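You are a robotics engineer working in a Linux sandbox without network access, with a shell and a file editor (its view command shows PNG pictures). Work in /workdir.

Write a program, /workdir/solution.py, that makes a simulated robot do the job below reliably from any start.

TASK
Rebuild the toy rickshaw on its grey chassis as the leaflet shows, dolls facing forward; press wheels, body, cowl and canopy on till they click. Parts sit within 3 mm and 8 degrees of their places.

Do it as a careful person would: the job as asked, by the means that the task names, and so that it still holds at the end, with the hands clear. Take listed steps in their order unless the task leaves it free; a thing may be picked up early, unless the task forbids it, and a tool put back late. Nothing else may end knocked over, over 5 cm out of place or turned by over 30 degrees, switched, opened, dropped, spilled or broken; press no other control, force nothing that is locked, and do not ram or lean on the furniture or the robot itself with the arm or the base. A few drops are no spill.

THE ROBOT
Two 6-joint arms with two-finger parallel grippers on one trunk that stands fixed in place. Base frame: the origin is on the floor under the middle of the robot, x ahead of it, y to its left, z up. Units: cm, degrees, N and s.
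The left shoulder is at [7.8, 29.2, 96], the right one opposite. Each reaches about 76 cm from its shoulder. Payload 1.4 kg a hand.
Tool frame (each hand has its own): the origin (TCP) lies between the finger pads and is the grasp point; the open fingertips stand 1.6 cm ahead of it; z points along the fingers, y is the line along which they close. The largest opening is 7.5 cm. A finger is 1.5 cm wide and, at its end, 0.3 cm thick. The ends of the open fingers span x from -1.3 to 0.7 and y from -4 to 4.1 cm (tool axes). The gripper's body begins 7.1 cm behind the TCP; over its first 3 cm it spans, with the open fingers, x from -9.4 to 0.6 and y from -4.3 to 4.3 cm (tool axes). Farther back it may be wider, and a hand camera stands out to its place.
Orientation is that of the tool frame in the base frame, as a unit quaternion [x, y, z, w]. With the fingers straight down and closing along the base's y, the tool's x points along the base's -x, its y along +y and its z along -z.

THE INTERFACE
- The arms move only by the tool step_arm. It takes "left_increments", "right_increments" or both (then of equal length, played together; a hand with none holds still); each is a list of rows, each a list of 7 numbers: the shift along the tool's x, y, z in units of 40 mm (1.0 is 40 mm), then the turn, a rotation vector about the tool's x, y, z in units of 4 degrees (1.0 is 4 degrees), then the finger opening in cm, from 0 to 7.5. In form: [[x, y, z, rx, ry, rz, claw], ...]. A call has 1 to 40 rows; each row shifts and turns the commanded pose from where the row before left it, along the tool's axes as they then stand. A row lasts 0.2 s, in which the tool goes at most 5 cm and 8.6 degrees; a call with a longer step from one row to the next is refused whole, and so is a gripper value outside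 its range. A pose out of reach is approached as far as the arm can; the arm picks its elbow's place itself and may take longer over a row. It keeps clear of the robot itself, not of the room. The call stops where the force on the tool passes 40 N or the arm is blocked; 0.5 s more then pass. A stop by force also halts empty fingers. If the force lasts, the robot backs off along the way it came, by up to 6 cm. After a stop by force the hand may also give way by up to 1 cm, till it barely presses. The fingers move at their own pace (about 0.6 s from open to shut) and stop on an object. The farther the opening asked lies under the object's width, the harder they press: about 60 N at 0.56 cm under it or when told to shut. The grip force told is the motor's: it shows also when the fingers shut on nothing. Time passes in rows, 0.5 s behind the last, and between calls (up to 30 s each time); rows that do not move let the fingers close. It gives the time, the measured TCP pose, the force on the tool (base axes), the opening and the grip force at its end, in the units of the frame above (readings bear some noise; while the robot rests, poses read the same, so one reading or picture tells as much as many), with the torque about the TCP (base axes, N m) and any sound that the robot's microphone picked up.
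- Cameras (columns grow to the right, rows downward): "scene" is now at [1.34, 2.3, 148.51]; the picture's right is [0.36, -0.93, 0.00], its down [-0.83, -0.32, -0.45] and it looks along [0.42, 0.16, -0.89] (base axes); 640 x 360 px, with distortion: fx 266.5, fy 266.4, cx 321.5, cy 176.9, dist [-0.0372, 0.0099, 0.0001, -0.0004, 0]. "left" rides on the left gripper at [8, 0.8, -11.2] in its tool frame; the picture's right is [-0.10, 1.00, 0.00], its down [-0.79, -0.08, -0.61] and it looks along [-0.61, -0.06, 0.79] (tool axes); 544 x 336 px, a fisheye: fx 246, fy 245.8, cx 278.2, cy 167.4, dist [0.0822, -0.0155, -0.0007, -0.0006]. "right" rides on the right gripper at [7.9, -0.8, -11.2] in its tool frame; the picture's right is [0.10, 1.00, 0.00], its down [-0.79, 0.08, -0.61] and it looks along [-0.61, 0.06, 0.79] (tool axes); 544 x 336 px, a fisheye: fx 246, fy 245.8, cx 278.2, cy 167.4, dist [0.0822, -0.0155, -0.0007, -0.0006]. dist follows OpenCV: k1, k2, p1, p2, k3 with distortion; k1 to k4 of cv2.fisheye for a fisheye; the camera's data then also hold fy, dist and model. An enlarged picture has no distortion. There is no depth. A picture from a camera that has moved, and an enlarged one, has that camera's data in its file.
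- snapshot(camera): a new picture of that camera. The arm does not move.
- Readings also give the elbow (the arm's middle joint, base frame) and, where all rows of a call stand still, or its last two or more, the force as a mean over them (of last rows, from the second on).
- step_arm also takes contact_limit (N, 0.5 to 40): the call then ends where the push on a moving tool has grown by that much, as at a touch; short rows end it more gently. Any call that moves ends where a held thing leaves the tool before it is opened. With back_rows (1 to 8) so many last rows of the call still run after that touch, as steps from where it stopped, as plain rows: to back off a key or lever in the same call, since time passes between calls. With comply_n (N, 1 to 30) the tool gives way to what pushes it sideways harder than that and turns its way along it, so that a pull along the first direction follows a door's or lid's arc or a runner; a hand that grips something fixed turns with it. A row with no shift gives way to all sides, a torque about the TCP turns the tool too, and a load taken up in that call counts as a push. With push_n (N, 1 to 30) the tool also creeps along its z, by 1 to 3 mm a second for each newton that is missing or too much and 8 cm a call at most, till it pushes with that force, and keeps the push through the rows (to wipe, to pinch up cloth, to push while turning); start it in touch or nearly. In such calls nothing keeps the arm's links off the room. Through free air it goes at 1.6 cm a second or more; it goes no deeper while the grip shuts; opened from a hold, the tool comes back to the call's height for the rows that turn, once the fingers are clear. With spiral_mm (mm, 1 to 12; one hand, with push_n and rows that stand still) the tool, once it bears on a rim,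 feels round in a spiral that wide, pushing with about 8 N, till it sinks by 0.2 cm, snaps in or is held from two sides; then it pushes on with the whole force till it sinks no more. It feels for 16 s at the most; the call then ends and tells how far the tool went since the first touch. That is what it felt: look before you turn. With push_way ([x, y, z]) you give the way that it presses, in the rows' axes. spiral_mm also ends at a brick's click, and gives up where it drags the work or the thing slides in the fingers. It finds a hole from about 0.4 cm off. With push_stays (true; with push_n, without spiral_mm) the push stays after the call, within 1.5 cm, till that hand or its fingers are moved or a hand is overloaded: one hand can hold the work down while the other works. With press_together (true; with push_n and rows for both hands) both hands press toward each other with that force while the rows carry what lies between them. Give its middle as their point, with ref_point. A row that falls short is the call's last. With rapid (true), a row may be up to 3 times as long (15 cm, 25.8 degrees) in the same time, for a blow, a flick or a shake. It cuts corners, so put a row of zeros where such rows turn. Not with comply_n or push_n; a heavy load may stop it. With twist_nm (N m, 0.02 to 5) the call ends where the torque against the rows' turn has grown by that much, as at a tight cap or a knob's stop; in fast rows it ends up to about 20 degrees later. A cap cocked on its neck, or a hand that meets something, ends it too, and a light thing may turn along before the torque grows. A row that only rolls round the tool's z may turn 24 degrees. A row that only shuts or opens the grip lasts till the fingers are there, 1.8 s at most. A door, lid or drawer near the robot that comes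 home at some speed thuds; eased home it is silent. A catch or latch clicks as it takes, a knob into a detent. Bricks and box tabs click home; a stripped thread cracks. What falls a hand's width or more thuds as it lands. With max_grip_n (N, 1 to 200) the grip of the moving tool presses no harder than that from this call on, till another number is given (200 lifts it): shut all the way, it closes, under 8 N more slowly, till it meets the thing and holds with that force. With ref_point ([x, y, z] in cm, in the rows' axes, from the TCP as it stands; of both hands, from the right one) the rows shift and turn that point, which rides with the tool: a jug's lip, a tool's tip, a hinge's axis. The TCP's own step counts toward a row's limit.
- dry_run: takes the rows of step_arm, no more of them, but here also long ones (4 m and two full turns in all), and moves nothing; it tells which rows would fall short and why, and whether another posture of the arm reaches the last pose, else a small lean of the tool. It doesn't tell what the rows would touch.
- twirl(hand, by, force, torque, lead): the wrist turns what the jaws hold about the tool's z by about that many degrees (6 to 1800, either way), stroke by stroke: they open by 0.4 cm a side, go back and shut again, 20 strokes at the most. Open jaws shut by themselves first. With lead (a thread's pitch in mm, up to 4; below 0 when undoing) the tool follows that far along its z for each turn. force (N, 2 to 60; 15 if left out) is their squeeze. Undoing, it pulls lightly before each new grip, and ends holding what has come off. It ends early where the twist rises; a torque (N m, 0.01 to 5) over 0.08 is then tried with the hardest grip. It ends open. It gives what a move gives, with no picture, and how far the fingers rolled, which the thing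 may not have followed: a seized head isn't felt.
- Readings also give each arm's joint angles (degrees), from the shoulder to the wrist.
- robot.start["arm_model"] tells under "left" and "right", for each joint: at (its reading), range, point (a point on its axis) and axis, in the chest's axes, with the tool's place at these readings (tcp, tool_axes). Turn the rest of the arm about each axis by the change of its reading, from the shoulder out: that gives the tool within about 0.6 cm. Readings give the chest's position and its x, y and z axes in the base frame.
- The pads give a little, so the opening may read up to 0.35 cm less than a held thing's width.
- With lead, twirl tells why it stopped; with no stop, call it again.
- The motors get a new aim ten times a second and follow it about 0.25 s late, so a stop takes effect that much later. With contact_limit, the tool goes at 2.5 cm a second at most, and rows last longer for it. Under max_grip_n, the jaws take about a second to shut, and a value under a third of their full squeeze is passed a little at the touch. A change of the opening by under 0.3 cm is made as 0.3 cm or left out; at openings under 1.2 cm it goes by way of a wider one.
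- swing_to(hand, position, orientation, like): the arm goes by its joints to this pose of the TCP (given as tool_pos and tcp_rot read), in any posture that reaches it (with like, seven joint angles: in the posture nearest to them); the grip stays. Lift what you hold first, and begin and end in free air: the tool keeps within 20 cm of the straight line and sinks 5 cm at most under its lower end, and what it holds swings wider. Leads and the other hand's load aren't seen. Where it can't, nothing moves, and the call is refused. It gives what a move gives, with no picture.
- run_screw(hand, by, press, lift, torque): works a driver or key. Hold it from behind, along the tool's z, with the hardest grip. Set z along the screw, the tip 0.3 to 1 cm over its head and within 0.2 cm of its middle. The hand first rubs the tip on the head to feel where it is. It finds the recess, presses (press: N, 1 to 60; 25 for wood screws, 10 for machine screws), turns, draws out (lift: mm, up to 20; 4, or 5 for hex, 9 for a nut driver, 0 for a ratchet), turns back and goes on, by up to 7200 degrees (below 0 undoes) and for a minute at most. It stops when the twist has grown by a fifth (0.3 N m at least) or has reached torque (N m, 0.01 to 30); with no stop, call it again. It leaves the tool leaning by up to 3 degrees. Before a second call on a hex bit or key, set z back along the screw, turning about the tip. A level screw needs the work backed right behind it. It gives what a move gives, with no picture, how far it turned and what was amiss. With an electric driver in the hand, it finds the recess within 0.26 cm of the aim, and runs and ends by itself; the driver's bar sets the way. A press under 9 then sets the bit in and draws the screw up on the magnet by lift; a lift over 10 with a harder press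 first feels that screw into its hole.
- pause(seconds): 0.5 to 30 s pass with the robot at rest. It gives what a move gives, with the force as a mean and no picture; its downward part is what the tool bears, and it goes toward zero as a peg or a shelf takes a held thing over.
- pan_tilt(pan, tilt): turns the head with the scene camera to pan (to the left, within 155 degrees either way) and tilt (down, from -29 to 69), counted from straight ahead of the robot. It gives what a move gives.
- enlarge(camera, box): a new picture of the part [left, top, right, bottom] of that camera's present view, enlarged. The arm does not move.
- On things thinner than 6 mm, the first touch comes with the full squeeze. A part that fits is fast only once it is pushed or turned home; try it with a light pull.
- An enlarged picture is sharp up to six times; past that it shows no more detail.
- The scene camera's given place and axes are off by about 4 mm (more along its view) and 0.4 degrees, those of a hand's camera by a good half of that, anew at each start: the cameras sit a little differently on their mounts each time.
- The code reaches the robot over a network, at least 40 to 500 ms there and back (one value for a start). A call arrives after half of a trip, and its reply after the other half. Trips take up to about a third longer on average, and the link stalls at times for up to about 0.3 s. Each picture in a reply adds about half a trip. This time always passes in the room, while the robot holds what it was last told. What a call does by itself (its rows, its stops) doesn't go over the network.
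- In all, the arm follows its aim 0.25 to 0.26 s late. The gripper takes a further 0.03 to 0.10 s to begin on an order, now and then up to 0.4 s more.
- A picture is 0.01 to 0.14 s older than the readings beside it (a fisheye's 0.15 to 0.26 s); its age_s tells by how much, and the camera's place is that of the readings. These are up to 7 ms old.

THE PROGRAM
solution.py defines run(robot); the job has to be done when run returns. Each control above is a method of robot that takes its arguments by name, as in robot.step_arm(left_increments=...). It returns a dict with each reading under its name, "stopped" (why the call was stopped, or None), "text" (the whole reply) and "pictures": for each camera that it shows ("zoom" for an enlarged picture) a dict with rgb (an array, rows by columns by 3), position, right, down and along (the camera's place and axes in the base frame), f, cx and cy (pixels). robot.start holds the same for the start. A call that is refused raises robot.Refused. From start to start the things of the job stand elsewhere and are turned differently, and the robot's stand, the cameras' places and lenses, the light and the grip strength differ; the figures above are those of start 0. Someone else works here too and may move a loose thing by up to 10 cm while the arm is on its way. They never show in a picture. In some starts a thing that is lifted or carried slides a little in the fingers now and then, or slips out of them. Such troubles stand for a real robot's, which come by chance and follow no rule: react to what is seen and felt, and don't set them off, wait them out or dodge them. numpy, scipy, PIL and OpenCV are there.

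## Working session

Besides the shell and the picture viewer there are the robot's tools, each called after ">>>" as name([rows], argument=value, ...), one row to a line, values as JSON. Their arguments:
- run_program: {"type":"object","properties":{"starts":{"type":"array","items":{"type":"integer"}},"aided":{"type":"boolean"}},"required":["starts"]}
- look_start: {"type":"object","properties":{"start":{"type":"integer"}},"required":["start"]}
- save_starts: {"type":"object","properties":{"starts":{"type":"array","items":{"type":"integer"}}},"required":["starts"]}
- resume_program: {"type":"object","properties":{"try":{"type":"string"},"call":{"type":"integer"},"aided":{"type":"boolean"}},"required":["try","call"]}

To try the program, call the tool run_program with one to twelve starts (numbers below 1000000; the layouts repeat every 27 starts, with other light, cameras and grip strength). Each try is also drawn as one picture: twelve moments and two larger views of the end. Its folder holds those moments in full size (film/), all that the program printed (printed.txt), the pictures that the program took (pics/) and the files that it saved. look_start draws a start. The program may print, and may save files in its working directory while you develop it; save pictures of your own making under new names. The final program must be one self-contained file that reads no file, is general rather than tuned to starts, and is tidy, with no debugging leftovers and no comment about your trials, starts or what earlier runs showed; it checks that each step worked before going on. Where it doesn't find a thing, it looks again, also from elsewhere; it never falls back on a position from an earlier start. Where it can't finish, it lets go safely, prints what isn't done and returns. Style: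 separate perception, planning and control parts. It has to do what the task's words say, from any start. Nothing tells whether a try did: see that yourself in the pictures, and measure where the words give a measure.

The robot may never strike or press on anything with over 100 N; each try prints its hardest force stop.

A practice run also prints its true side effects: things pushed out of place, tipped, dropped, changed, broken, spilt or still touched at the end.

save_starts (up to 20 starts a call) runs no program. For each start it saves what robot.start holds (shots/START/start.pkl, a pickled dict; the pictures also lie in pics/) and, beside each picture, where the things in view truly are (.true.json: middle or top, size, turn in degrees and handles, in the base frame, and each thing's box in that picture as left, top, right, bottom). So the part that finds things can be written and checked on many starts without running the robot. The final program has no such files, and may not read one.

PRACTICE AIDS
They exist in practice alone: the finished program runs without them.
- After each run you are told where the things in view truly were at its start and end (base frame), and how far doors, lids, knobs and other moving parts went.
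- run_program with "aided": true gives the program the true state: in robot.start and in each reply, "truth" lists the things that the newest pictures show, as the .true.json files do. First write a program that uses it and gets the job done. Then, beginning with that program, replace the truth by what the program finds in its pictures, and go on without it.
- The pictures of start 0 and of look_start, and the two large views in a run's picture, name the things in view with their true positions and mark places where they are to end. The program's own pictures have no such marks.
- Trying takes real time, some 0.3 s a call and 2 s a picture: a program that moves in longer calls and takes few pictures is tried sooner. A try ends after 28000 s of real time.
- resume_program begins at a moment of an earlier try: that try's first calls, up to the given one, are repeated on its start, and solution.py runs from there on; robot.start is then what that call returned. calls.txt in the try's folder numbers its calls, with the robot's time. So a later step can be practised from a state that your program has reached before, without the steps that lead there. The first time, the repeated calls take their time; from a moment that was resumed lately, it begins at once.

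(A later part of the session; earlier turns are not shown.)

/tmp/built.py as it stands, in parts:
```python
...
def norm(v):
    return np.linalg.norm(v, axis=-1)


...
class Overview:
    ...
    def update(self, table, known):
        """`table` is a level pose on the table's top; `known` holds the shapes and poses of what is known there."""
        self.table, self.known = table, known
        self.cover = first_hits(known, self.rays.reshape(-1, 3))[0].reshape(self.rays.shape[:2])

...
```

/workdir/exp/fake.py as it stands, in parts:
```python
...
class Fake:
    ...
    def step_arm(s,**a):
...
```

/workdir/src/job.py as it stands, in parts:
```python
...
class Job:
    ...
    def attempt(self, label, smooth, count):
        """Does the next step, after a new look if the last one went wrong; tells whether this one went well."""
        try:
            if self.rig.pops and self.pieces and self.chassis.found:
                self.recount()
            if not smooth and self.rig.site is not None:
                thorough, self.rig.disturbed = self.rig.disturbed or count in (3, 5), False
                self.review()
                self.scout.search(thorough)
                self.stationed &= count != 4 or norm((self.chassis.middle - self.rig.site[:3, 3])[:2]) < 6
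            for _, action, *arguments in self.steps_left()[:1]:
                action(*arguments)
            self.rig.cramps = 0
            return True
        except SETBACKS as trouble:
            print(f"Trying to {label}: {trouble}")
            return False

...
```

View /tmp/a.png

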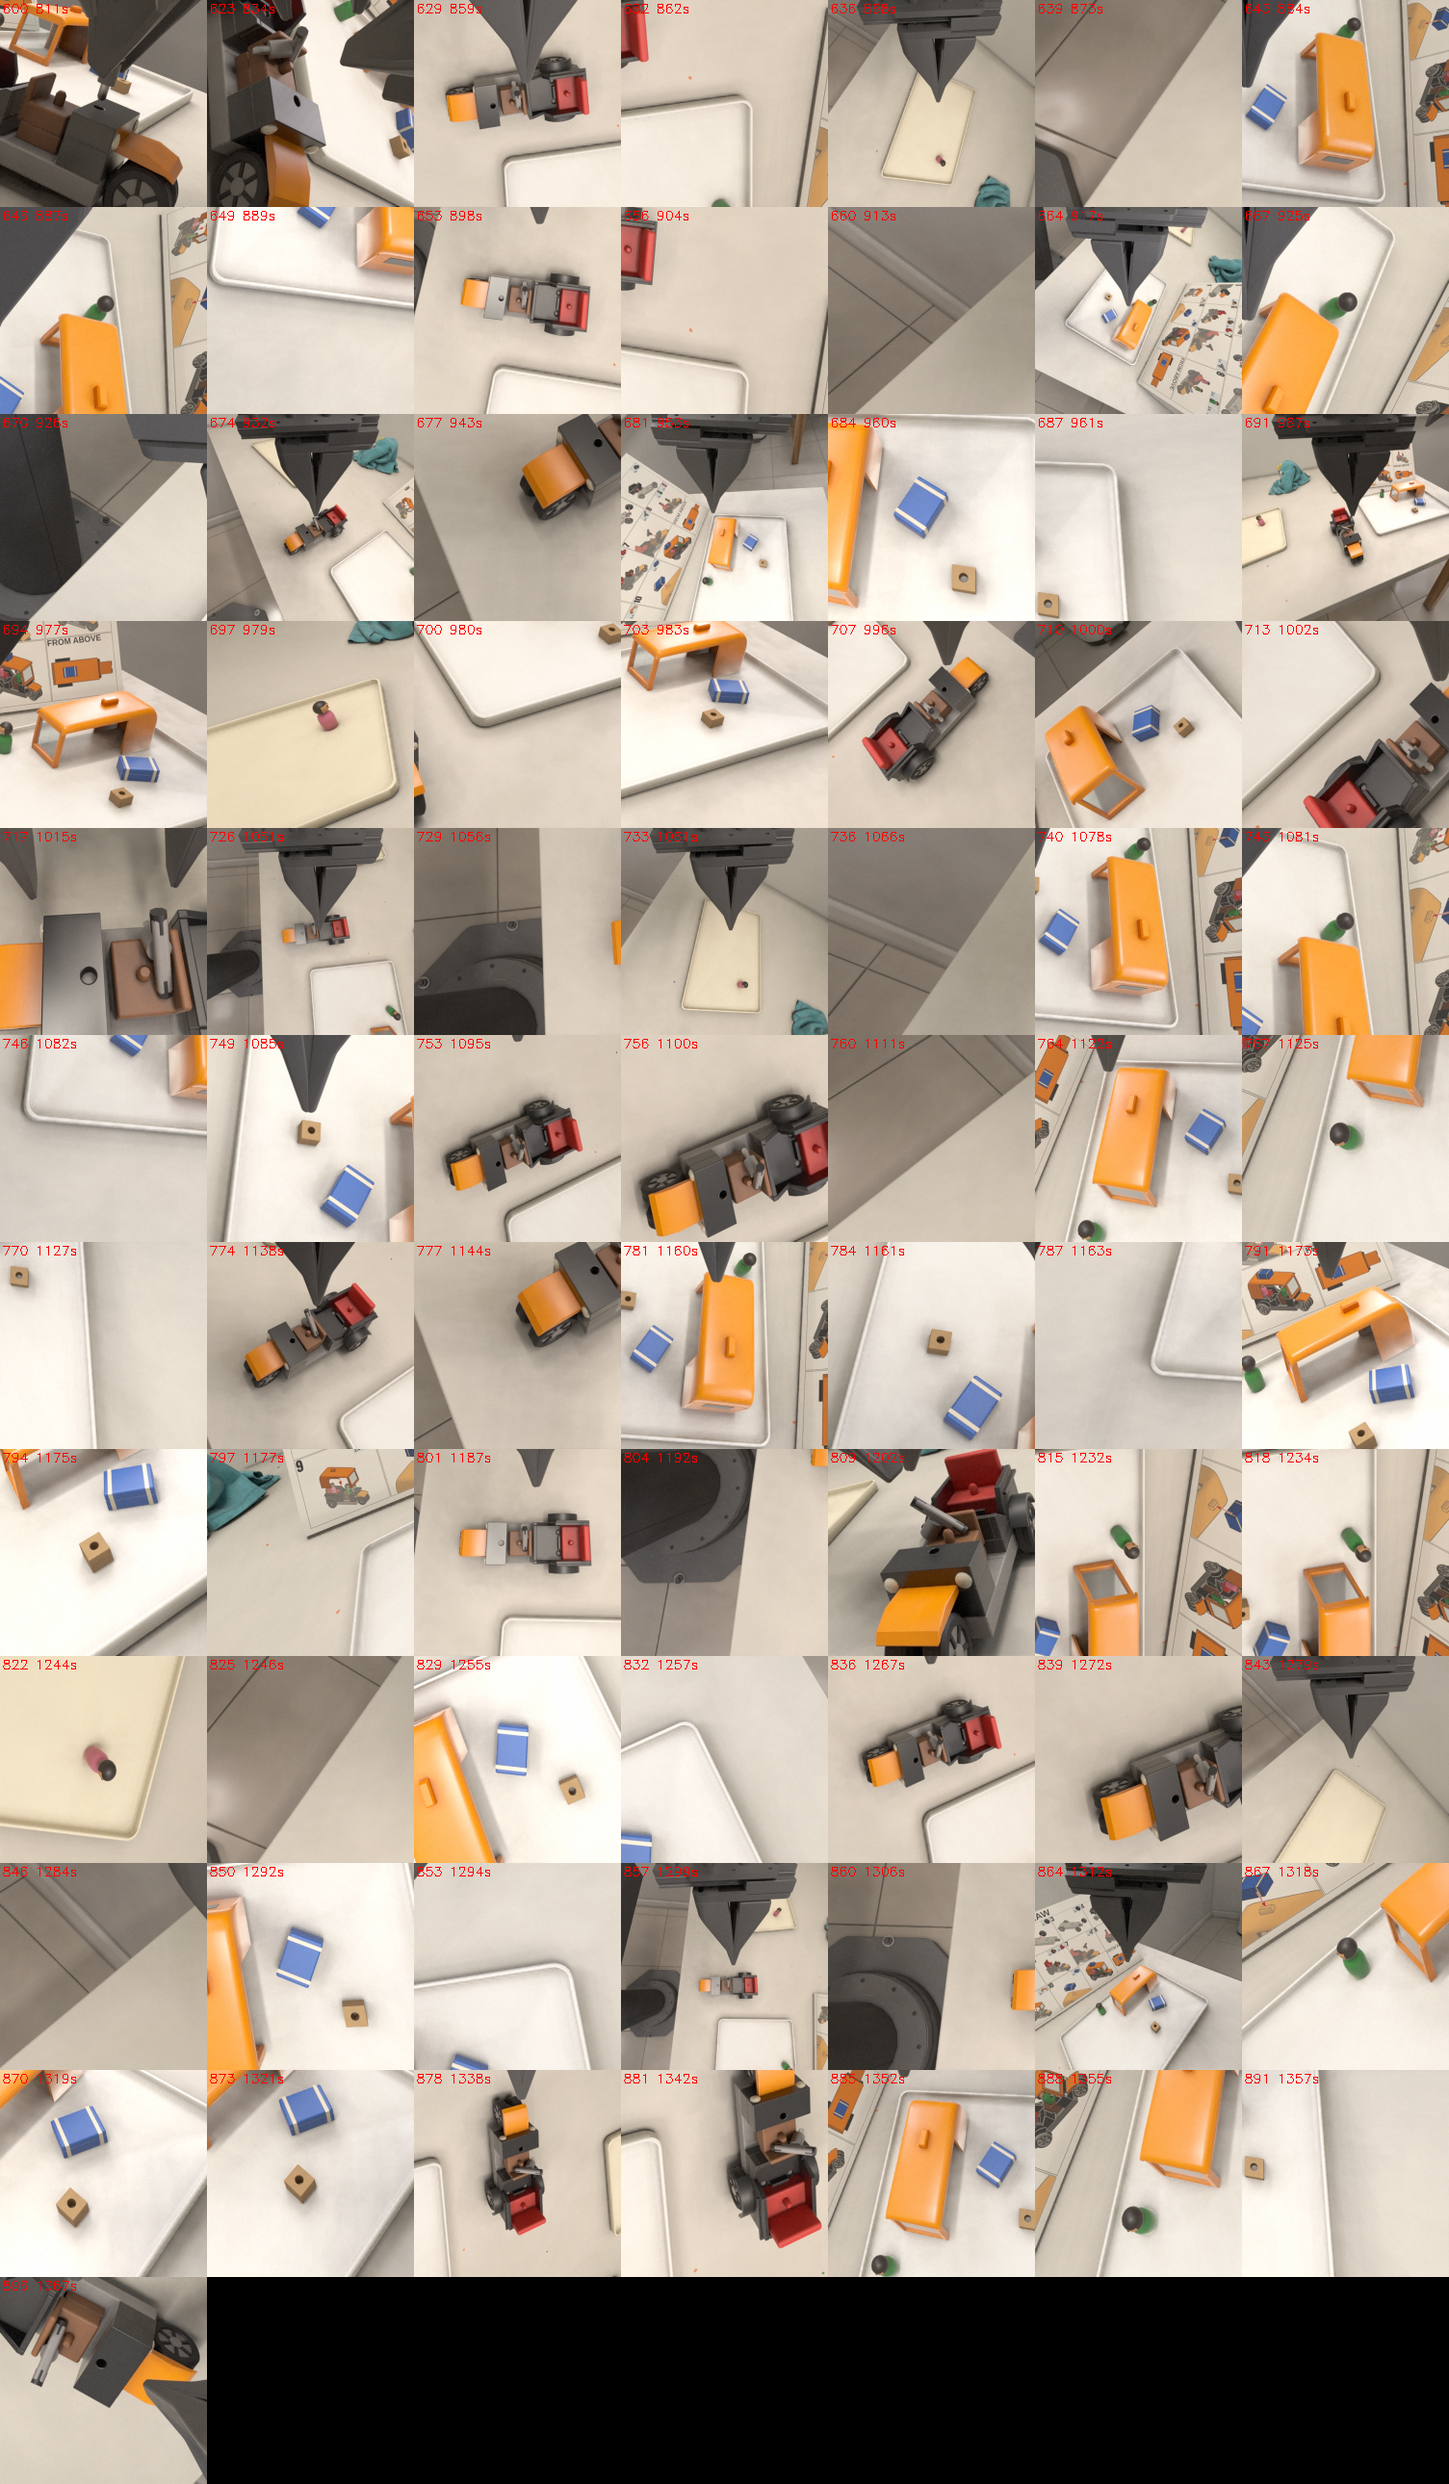

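```bash
cd /workdir; sed -n 578,626p runs/048_start69/calls.txt | awk '{printf "%s:%s:%s ", $1,$2,substr($4,1,1)}'; python exp/pc.py 048_69 4 380 585-626
```

```text
578:781.2:e 579:782.8:s 580:782.9:e 581:784.8:s 582:786.0:s 583:787.2:s 584:788.4:s 585:789.6:s 586:791.2:s 587:793.0:s 588:793.1:e 589:796.9:s 590:800.2:s 591:803.7:s 592:803.8:e 593:804.0:e 594:806.2:s 595:806.3:e 596:807.1:e 597:809.1:s 598:810.3:s 599:810.4:e 600:811.2:e 601:813.0:s 602:814.2:s 603:815.4:s 604:816.6:s 605:817.5:s 606:818.3:s 607:819.1:s 608:819.9:s 609:820.8:s 610:821.6:s 611:822.4:s 612:823.2:s 613:824.0:s 614:824.8:s 615:825.8:s 616:827.6:s 617:827.7:e 618:827.9:e 619:829.3:s 620:832.0:s 621:832.9:s 622:834.3:s 623:834.4:e 624:834.6:e 625:847.8:s 626:851.3:s 11 694 694
```

View /tmp/a.png

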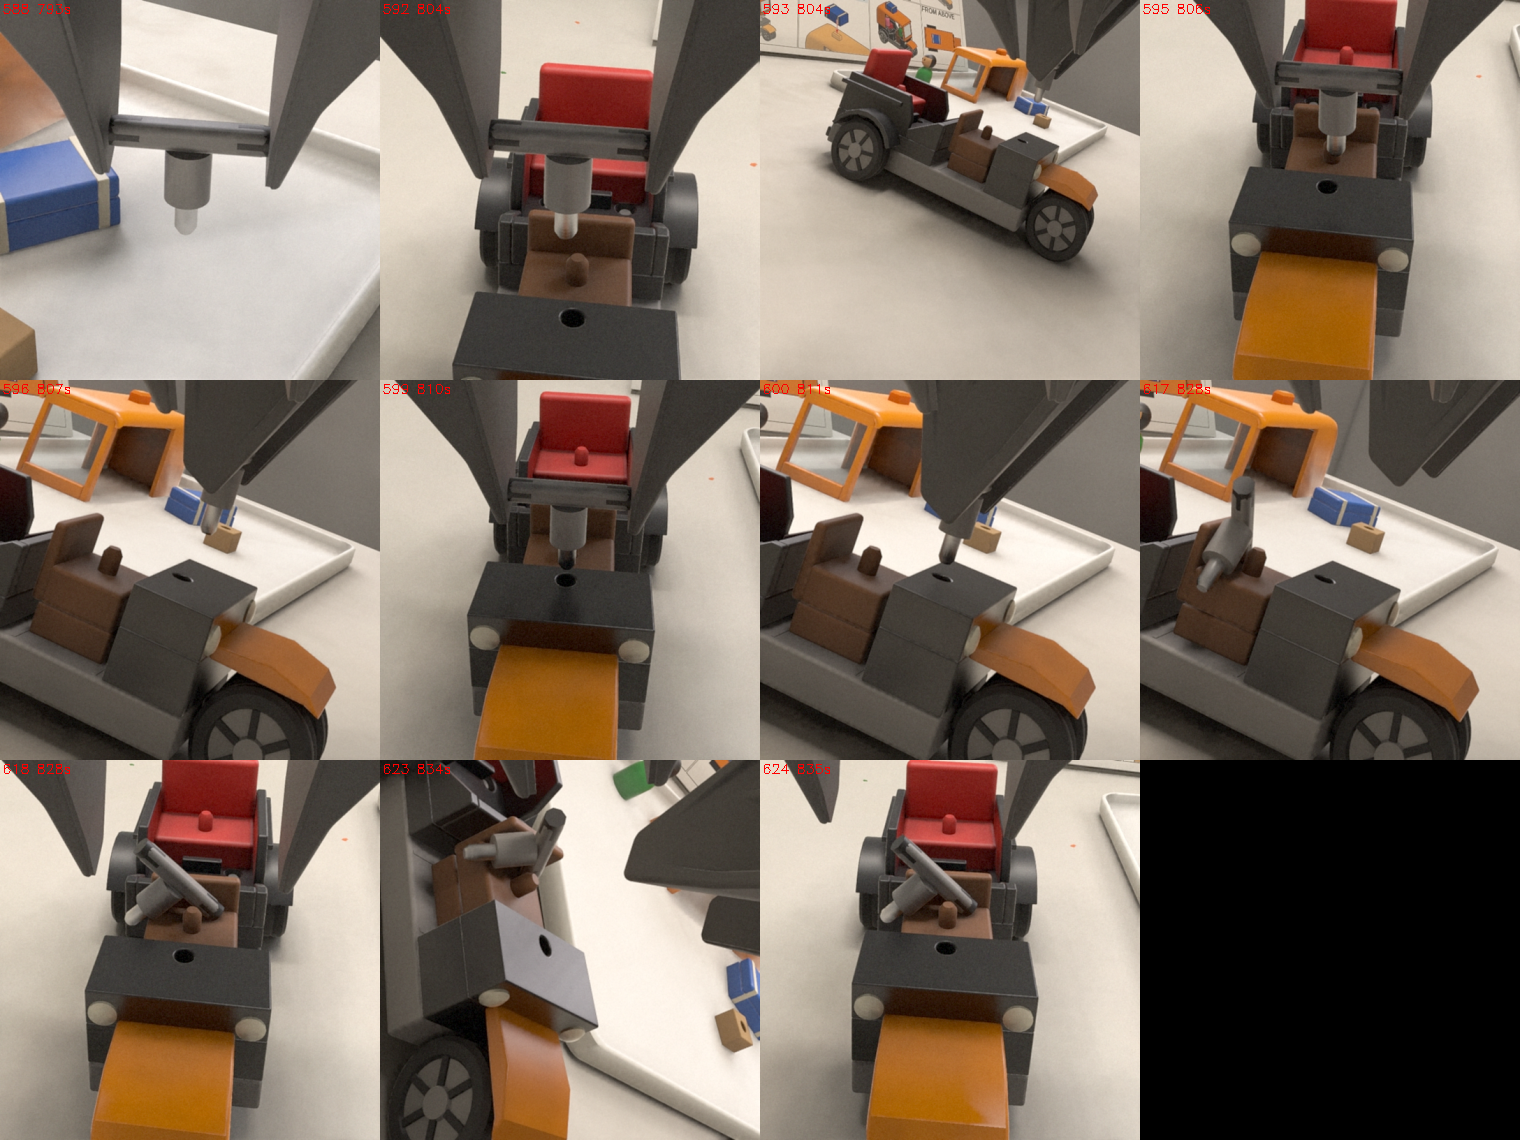

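```bash
cd /workdir; cp solution.py /tmp/built_048.py; cat > solution.py <<'EOF'
import numpy as np
def run(robot):
    s=robot.start
    print({k:s[k] for k in s if k.startswith(('left_','right_'))})
    side='left' if s['left_gripper_force']>s['right_gripper_force'] else 'right'; other={'left':'right','right':'left'}[side]
    def look():
        robot.snapshot(camera=other); robot.enlarge(camera=other,box=[190,60,370,240]); robot.enlarge(camera=side,box=[200,130,360,290])
    look()
    w=s[side+'_width']
    r=robot.step_arm(**{side+'_increments':[[0,0,0,0,0,0,w+1.09]]}); print(r[side+'_contact_force'],r[side+'_width'],r.get('heard'))
    look()
EOF
```

```text
(no output)
```

>>> resume_program(try="048_start69", call=614, aided=true)

```text
start 69: the program ran to its end; ended at 827 s after 7 calls; force stops 0; side effects: none; picture: runs/049_start69/film.png
truly, at the start (base frame, cm): rickshaw chassis middle [49.6, 18.3, 75.0], turned -14.0 degrees; rear bench middle [60.6, 44.4, 76.4], turned -81.0 degrees; passenger doll middle [61.8, 36.5, 76.4], turned -81.0 degrees; driver seat middle [47.6, -3.0, 76.0], turned -92.0 degrees; driver doll middle [60.6, -10.5, 76.4], turned 57.0 degrees; handlebar middle [44.9, -20.7, 75.7], turned -61.0 degrees; toy suitcase middle [50.4, -21.5, 75.2], turned -119.0 degrees; rickshaw wheel middle [49.0, 54.2, 74.9], turned -81.0 degrees; rickshaw wheel middle [50.1, 47.3, 74.9], turned -81.0 degrees; rickshaw wheel middle [51.1, 40.4, 74.9], turned -81.0 degrees; rickshaw wheel middle [52.2, 33.5, 74.9], turned -81.0 degrees; rear body middle [59.2, 53.9, 76.0], turned -81.0 degrees; front cowl middle [57.7, -4.6, 75.7], turned -92.0 degrees; rickshaw canopy middle [57.1, -20.4, 77.6], turned 88.0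 degrees; cream parts tray middle [56.3, 44.7, 74.7], turned -81.0 degrees; white parts tray middle [52.5, -14.3, 74.8], turned -92.0 degrees
truly, at the end (base frame, cm): rickshaw chassis middle [44.7, 10.4, 76.0], turned -178.0 degrees; rear bench middle [50.3, 10.7, 79.1], turned -178.0 degrees; passenger doll middle [61.8, 36.5, 76.4], turned -81.0 degrees; driver seat middle [43.6, 10.4, 77.8], turned -178.0 degrees; driver doll middle [60.6, -10.5, 76.4], turned 57.0 degrees; handlebar middle [41.2, 10.3, 79.4], turned 1.0 degrees; toy suitcase middle [50.4, -21.5, 75.2], turned -119.0 degrees; rickshaw wheel middle [37.6, 11.1, 75.7], turned 2.0 degrees; rickshaw wheel middle [37.6, 9.2, 75.7], turned 2.0 degrees; rickshaw wheel middle [49.3, 13.6, 75.7], turned 2.0 degrees; rickshaw wheel middle [49.5, 7.5, 75.7], turned 2.0 degrees; rear body middle [48.8, 10.6, 77.8], turned -178.0 degrees; front cowl middle [39.2, 10.2, 77.6], turned -179.0 degrees; rickshaw canopy middle [57.1, -20.4, 77.6], turned 88.0 degrees; white parts tray middle [52.5, -14.3, 74.8], turned -92.0 degrees; cream parts tray middle [56.3, 44.7, 74.7], turned -81.0 degrees
{'left_tool_pos': [37.88, 23.97, 86.15], 'left_tcp_rot': [0.415, 0.768, -0.412, 0.26], 'left_contact_force': [0.1, -0.2, -0.2], 'left_mean force': [0.13, -0.04, 0.06], 'left_moment': [0.01, 0.03, 0.02], 'left_width': 1.73, 'left_gripper_force': 0.2, 'left_joint angles': [-10.6, 27.6, 0.0, 109.9, 53.3, 32.3, -73.4], 'left_elbow': [19.99, 32.59, 119.41], 'right_tool_pos': [41.2, 10.19, 81.49], 'right_tcp_rot': [-0.016, 0.975, -0.006, 0.222], 'right_contact_force': [-0.7, -1.4, 0.7], 'right_mean force': [-1.02, -1.31, 0.1], 'right_moment': [-0.01, 0.04, -0.02], 'right_width': 3.29, 'right_gripper_force': 55.8, 'right_joint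 angles': [51.6, 58.7, 0.0, 54.6, 50.2, 110.0, 46.9], 'right_elbow': [21.19, -10.69, 109.72]}
[0.3, 0.1, 0.8] 4.4 None
```

```bash
cd /workdir; cat runs/049_start69/calls.txt | tail -9; cat > solution.py <<'EOF'
import numpy as np
def run(robot):
    s=robot.start
    print({k:s[k] for k in s if k.startswith(('right_','heard'))})
    robot.enlarge(camera='left',box=[190,60,370,240]); robot.enlarge(camera='right',box=[200,130,360,290])
EOF
```

```text
613 824.0 s step_arm
614 824.8 s step_arm
615 824.9 s snapshot
616 825.0 s enlarge
617 825.2 s enlarge
618 826.2 s step_arm
619 826.3 s snapshot
620 826.5 s enlarge
621 826.6 s enlarge
```

>>> resume_program(try="048_start69", call=615, aided=true)

```text
start 69: the program ran to its end; ended at 826 s after 2 calls; force stops 0; side effects: none; picture: runs/050_start69/film.png
truly, at the start (base frame, cm): rickshaw chassis middle [49.6, 18.3, 75.0], turned -14.0 degrees; rear bench middle [60.6, 44.4, 76.4], turned -81.0 degrees; passenger doll middle [61.8, 36.5, 76.4], turned -81.0 degrees; driver seat middle [47.6, -3.0, 76.0], turned -92.0 degrees; driver doll middle [60.6, -10.5, 76.4], turned 57.0 degrees; handlebar middle [44.9, -20.7, 75.7], turned -61.0 degrees; toy suitcase middle [50.4, -21.5, 75.2], turned -119.0 degrees; rickshaw wheel middle [49.0, 54.2, 74.9], turned -81.0 degrees; rickshaw wheel middle [50.1, 47.3, 74.9], turned -81.0 degrees; rickshaw wheel middle [51.1, 40.4, 74.9], turned -81.0 degrees; rickshaw wheel middle [52.2, 33.5, 74.9], turned -81.0 degrees; rear body middle [59.2, 53.9, 76.0], turned -81.0 degrees; front cowl middle [57.7, -4.6, 75.7], turned -92.0 degrees; rickshaw canopy middle [57.1, -20.4, 77.6], turned 88.0 degrees; cream parts tray middle [56.3, 44.7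, 74.7], turned -81.0 degrees; white parts tray middle [52.5, -14.3, 74.8], turned -92.0 degrees
truly, at the end (base frame, cm): rickshaw chassis middle [44.6, 10.5, 76.0], turned -179.0 degrees; rear bench middle [50.3, 10.6, 79.1], turned -179.0 degrees; passenger doll middle [61.8, 36.5, 76.4], turned -81.0 degrees; driver seat middle [43.5, 10.4, 77.8], turned -178.0 degrees; driver doll middle [60.6, -10.5, 76.4], turned 57.0 degrees; handlebar middle [43.9, 11.7, 78.9], turned -173.0 degrees; toy suitcase middle [50.4, -21.5, 75.2], turned -119.0 degrees; rickshaw wheel middle [37.6, 11.3, 75.7], turned 1.0 degrees; rickshaw wheel middle [37.6, 9.4, 75.7], turned 1.0 degrees; rickshaw wheel middle [49.3, 13.7, 75.7], turned 1.0 degrees; rickshaw wheel middle [49.5, 7.5, 75.7], turned 1.0 degrees; rear body middle [48.8, 10.6, 77.8], turned -179.0 degrees; front cowl middle [39.1, 10.4, 77.6], turned -179.0 degrees; rickshaw canopy middle [57.1, -20.4, 77.6], turned 88.0 degrees; white parts tray middle [52.5, -14.3, 74.8], turned -92.0 degrees; cream parts tray middle [56.3, 44.7, 74.7], turned -81.0 degrees
{'right_tool_pos': [41.21, 10.18, 81.48], 'right_tcp_rot': [-0.016, 0.975, -0.006, 0.222], 'right_contact_force': [0.1, -0.1, 0.8], 'right_mean force': [-0.06, -0.04, 0.23], 'right_moment': [-0.01, 0.04, -0.02], 'right_width': 4.4, 'right_gripper_force': 0.0, 'right_joint angles': [51.6, 58.7, 0.0, 54.7, 50.2, 110.0, 46.9], 'right_elbow': [21.19, -10.69, 109.72]}
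```

```bash
cd /workdir; for d in runs/04[2-7]_start*; do n=$(grep -c "CHECKPOINT mount_the_handlebar" $d/log.txt); [ "$n" != 0 ] && echo "$(basename $d) n=$n $(grep '^PRINT' $d/log.txt | grep -i 'handlebar\|driver\|passenger\|suitcase\|bench\|seat' | sed 's/PRINT [0-9]* //; s/Trying to //; s/the //g; s/mount //g' | uniq -c | tr -s ' ' | tr '\n' ';' | cut -c1-260)"; done; python exp/pc.py 049_69 4 380 616 617 620 621
```

```text
042_start10 n=1 
042_start11 n=1  1 handlebar: bench does not sit right; 1 bench: bench does not sit right;
042_start5 n=1 
042_start7 n=1 
042_start8 n=1 
042_start9 n=1  1 handlebar: bench does not sit right;
044_start27 n=4  3 handlebar: left hand has no free way; 1 canopy: handlebar does not sit right; 1 Looking at vehicle: handlebar does not sit right; 1 Not done: handlebar;
044_start28 n=1 
044_start29 n=7  1 canopy: handlebar does not sit right; 1 Looking at vehicle: handlebar does not sit right; 5 handlebar: handlebar is not found; 1 Looking at vehicle: handlebar does not sit right; 1 canopy: handlebar does not sit right; 1 suitcase: handlebar does not sit rig
044_start31 n=1  1 canopy: handlebar does not sit right; 1 suitcase: driver does not sit right; 1 Not done: handlebar, driver;
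044_start33 n=2  1 handlebar: handlebar is not where it was; 1 suitcase: suitcase is not where it was;
045_start12 n=1 
045_start13 n=1 
045_start14 n=1  3 straighten handlebar: handlebar can't be reached; 1 Not done: straighten handlebar;
045_start15 n=1  1 canopy: passenger does not sit right; 3 straighten handlebar: handlebar can't be reached; 1 Not done: straighten handlebar;
045_start16 n=1  2 straighten handlebar: handlebar can't be reached; 1 Not done: straighten handlebar;
045_start57 n=7  1 passenger: passenger does not sit right; 1 canopy: handlebar does not sit right; 1 handlebar: no grasp of handlebar will do; 1 handlebar: handlebar is not found; 1 handlebar: no grasp of handlebar will do; 3 handlebar: handlebar is not found; 1 Not done: ha
046_start54 n=1 
046_start55 n=4  1 bench: bench is not where it was; 2 handlebar: handlebar was not gripped as planned; 1 handlebar: handlebar does not sit right;
046_start56 n=1 
046_start57 n=1 
046_start58 n=1 
046_start60 n=2  1 handlebar: handlebar was not gripped as planned;
046_start62 n=1  1 suitcase: suitcase slipped out of right hand;
046_start63 n=1 
047_start59 n=1 
047_start61 n=1 
047_start64 n=1 
047_start65 n=1 
047_start66 n=1  1 suitcase: handlebar does not sit right; 1 Not done: handlebar;
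047_start67 n=1 
4 6 6
```

View /tmp/a.png

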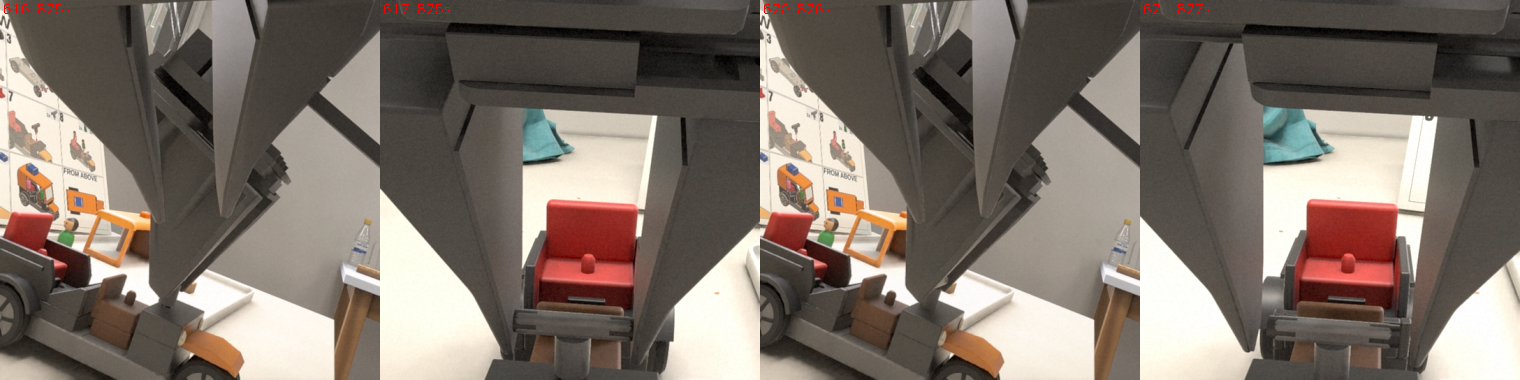

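```bash
cd /workdir; cat > /tmp/cyc.py <<'EOF'
import numpy as np
from scipy.spatial.transform import Rotation as Ro
MODE='@MODE@'; SEED=@SEED@
def run(robot):
    rnd=np.random.default_rng(SEED); S=dict(robot.start); R=Ro.from_quat(S['right_tcp_rot']).as_matrix(); home=np.array(S['right_tool_pos'])
    def step(d=(0,0,0),w=0,n=1,**k):
        r=robot.step_arm(right_increments=[[*(R.T@np.array(d)/4/n),0,0,0,w]]*n,**k); S.update(r); return r
    def state():
        T={t['name']:t for t in (lambda x:x['things'] if isinstance(x,dict) else x)(robot.enlarge(camera='right',box=[228,200,328,300])['truth'])}
        h,c=T.get('handlebar'),T.get('front cowl')
        if not h: return None
        return np.round(np.array(h['centre'])-c['centre'],1),round((h['yaw']-c['yaw']+90)%180-90),h['tilt'],np.array(c['centre']),h['centre']
    cmd=np.zeros(3); last=state(); print(last); out=[]
    for i in range(70):
        F=np.array(S['right_contact_force']); p=np.array(S['right_tool_pos'])-home
        if MODE=='plain': step(w=4.38)
        if MODE=='soft':
            step(w=S['right_width']+.1); step(w=S['right_width']+.3); step(w=4.38)
        s=state()
        if s is None or abs(s[0][2]-last[0][2])>.25 or s[2]>10:
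            print(' '.join(out)); print('EJECTED',i,'F',F,'p',p.round(2),s); return
        out.append(f'{s[1]}/{np.linalg.norm(s[3]-last[3]):.1f}'); last=s
        want=np.r_[np.array(s[4][:2])-[41.2,10.3]+rnd.normal(0,.05,2),0]+home-S['right_tool_pos']; step(want,4.38)
        step(w=0); 
        d=np.r_[rnd.normal(0,.09,2),0]; step(d+[0,0,-.4]); step([0,0,.4+rnd.normal(0,.05)])
    print(' '.join(out)); print('none')
EOF
sed 's/@MODE@/plain/; s/@SEED@/1/' /tmp/cyc.py > solution.py
```

```text
(no output)
```

>>> resume_program(try="048_start69", call=614, aided=true)

```text
start 69: the program ran to its end; ended at 880 s after 69 calls; force stops 0; side effects: auto bar on the floor; picture: runs/051_start69/film.png
truly, at the start (base frame, cm): rickshaw chassis middle [49.6, 18.3, 75.0], turned -14.0 degrees; rear bench middle [60.6, 44.4, 76.4], turned -81.0 degrees; passenger doll middle [61.8, 36.5, 76.4], turned -81.0 degrees; driver seat middle [47.6, -3.0, 76.0], turned -92.0 degrees; driver doll middle [60.6, -10.5, 76.4], turned 57.0 degrees; handlebar middle [44.9, -20.7, 75.7], turned -61.0 degrees; toy suitcase middle [50.4, -21.5, 75.2], turned -119.0 degrees; rickshaw wheel middle [49.0, 54.2, 74.9], turned -81.0 degrees; rickshaw wheel middle [50.1, 47.3, 74.9], turned -81.0 degrees; rickshaw wheel middle [51.1, 40.4, 74.9], turned -81.0 degrees; rickshaw wheel middle [52.2, 33.5, 74.9], turned -81.0 degrees; rear body middle [59.2, 53.9, 76.0], turned -81.0 degrees; front cowl middle [57.7, -4.6, 75.7], turned -92.0 degrees; rickshaw canopy middle [57.1, -20.4, 77.6], turned 88.0 degrees; cream parts tray middle [56.3, 44.7, 74.7], turned -81.0 degrees; white parts tray middle [52.5, -14.3, 74.8], turned -92.0 degrees
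truly, at the end (base frame, cm): rickshaw chassis middle [44.6, 10.8, 76.0], turned 179.0 degrees; rear bench middle [50.2, 10.7, 79.1], turned 180.0 degrees; passenger doll middle [61.8, 36.5, 76.4], turned -81.0 degrees; driver seat middle [43.6, 10.9, 77.8], turned 178.0 degrees; driver doll middle [60.6, -10.5, 76.4], turned 57.0 degrees; handlebar middle [13.8, 4.4, 44.1], turned 82.0 degrees; toy suitcase middle [50.4, -21.5, 75.2], turned -119.0 degrees; rickshaw wheel middle [37.6, 11.9, 75.7], turned -1.0 degrees; rickshaw wheel middle [37.6, 10.0, 75.7], turned -1.0 degrees; rickshaw wheel middle [49.4, 13.8, 75.7], turned -1.0 degrees; rickshaw wheel middle [49.3, 7.7, 75.7], turned -1.0 degrees; rear body middle [48.8, 10.8, 77.8], turned 179.0 degrees; front cowl middle [39.1, 10.9, 77.6], turned 179.0 degrees; rickshaw canopy middle [57.1, -20.4, 77.6], turned 88.0 degrees; white parts tray middle [52.5, -14.3, 74.8], turned -92.0 degrees; cream parts tray middle [56.3, 44.7, 74.7], turned -81.0 degrees
(array([2.1, 0.1, 1.9]), 0, 1, array([39.2, 10.2, 77.6]), [41.3, 10.3, 79.5])
0/0.0 1/0.0 1/0.1 0/0.0 0/0.1 0/0.0 1/0.1 14/0.2 16/0.2 17/0.1 17/0.0
EJECTED 11 F [-1.3 -0.5  0.7] p [-0.09  0.68  0.13] (array([-19.9,  -4.6, -14.3]), -75, 141, array([39.1, 10.9, 77.6]), [19.2, 6.3, 63.3])
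```

```bash
cd /workdir && ls && ls src exp && wc -l src/*.py && cat /tmp/cyc.py
```

```text
exp
old
pics
runs
shots
solution.py
src
start0
exp:
__pycache__
a_body.py
a_force.py
a_fric.py
a_fric2.py
a_play.py
a_play2.py
a_rest.py
basic.py
bench.py
build.py
cols.py
det.py
dev.py
dry.py
ev.py
fake.py
fk.sh
h.py
harness.py
lg.sh
m.py
mont.py
orbit.py
pc.py
pics.py
pm.py
ref_017_0.pkl
ref_017_11.pkl
ref_017_13.pkl
ref_017_7.pkl
refine.py
rp.py
rw.py
s_bench.py
show.py
sl.sh
sub.py
sv.py
t5.py
t_bench.py
t_body.py
t_ekf.py
t_fit.py
t_play.py
t_s2.py
t_search.py
t_short.py
t_wheel.py
tr.py
under.py
vision_old.py
wrap.py
x.sh
z.py

src:
__pycache__
belief.py
eyes.py
geo.py
job.py
kin.py
parts.py
plan.py
rig.py
scout.py
shapes.py
spot.py
steps.py
vision.py
   171 src/belief.py
   112 src/eyes.py
   117 src/geo.py
   352 src/job.py
    82 src/kin.py
   150 src/parts.py
   545 src/plan.py
   248 src/rig.py
   307 src/scout.py
   191 src/shapes.py
   272 src/spot.py
   540 src/steps.py
   289 src/vision.py
  3376 total
import numpy as np
from scipy.spatial.transform import Rotation as Ro
MODE='@MODE@'; SEED=@SEED@
def run(robot):
    rnd=np.random.default_rng(SEED); S=dict(robot.start); R=Ro.from_quat(S['right_tcp_rot']).as_matrix(); home=np.array(S['right_tool_pos'])
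    def step(d=(0,0,0),w=0,n=1,**k):
        r=robot.step_arm(right_increments=[[*(R.T@np.array(d)/4/n),0,0,0,w]]*n,**k); S.update(r); return r
    def state():
        T={t['name']:t for t in (lambda x:x['things'] if isinstance(x,dict) else x)(robot.enlarge(camera='right',box=[228,200,328,300])['truth'])}
        h,c=T.get('handlebar'),T.get('front cowl')
        if not h: return None
        return np.round(np.array(h['centre'])-c['centre'],1),round((h['yaw']-c['yaw']+90)%180-90),h['tilt'],np.array(c['centre']),h['centre']
    cmd=np.zeros(3); last=state(); print(last); out=[]
    for i in range(70):
        F=np.array(S['right_contact_force']); p=np.array(S['right_tool_pos'])-home
        if MODE=='plain': step(w=4.38)
        if MODE=='soft':
            step(w=S['right_width']+.1); step(w=S['right_width']+.3); step(w=4.38)
        s=state()
        if s is None or abs(s[0][2]-last[0][2])>.25 or s[2]>10:
            print(' '.join(out)); print('EJECTED',i,'F',F,'p',p.round(2),s); return
        out.append(f'{s[1]}/{np.linalg.norm(s[3]-last[3]):.1f}'); last=s
        want=np.r_[np.array(s[4][:2])-[41.2,10.3]+rnd.normal(0,.05,2),0]+home-S['right_tool_pos']; step(want,4.38)
        step(w=0); 
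        d=np.r_[rnd.normal(0,.09,2),0]; step(d+[0,0,-.4]); step([0,0,.4+rnd.normal(0,.05)])
    print(' '.join(out)); print('none')
```

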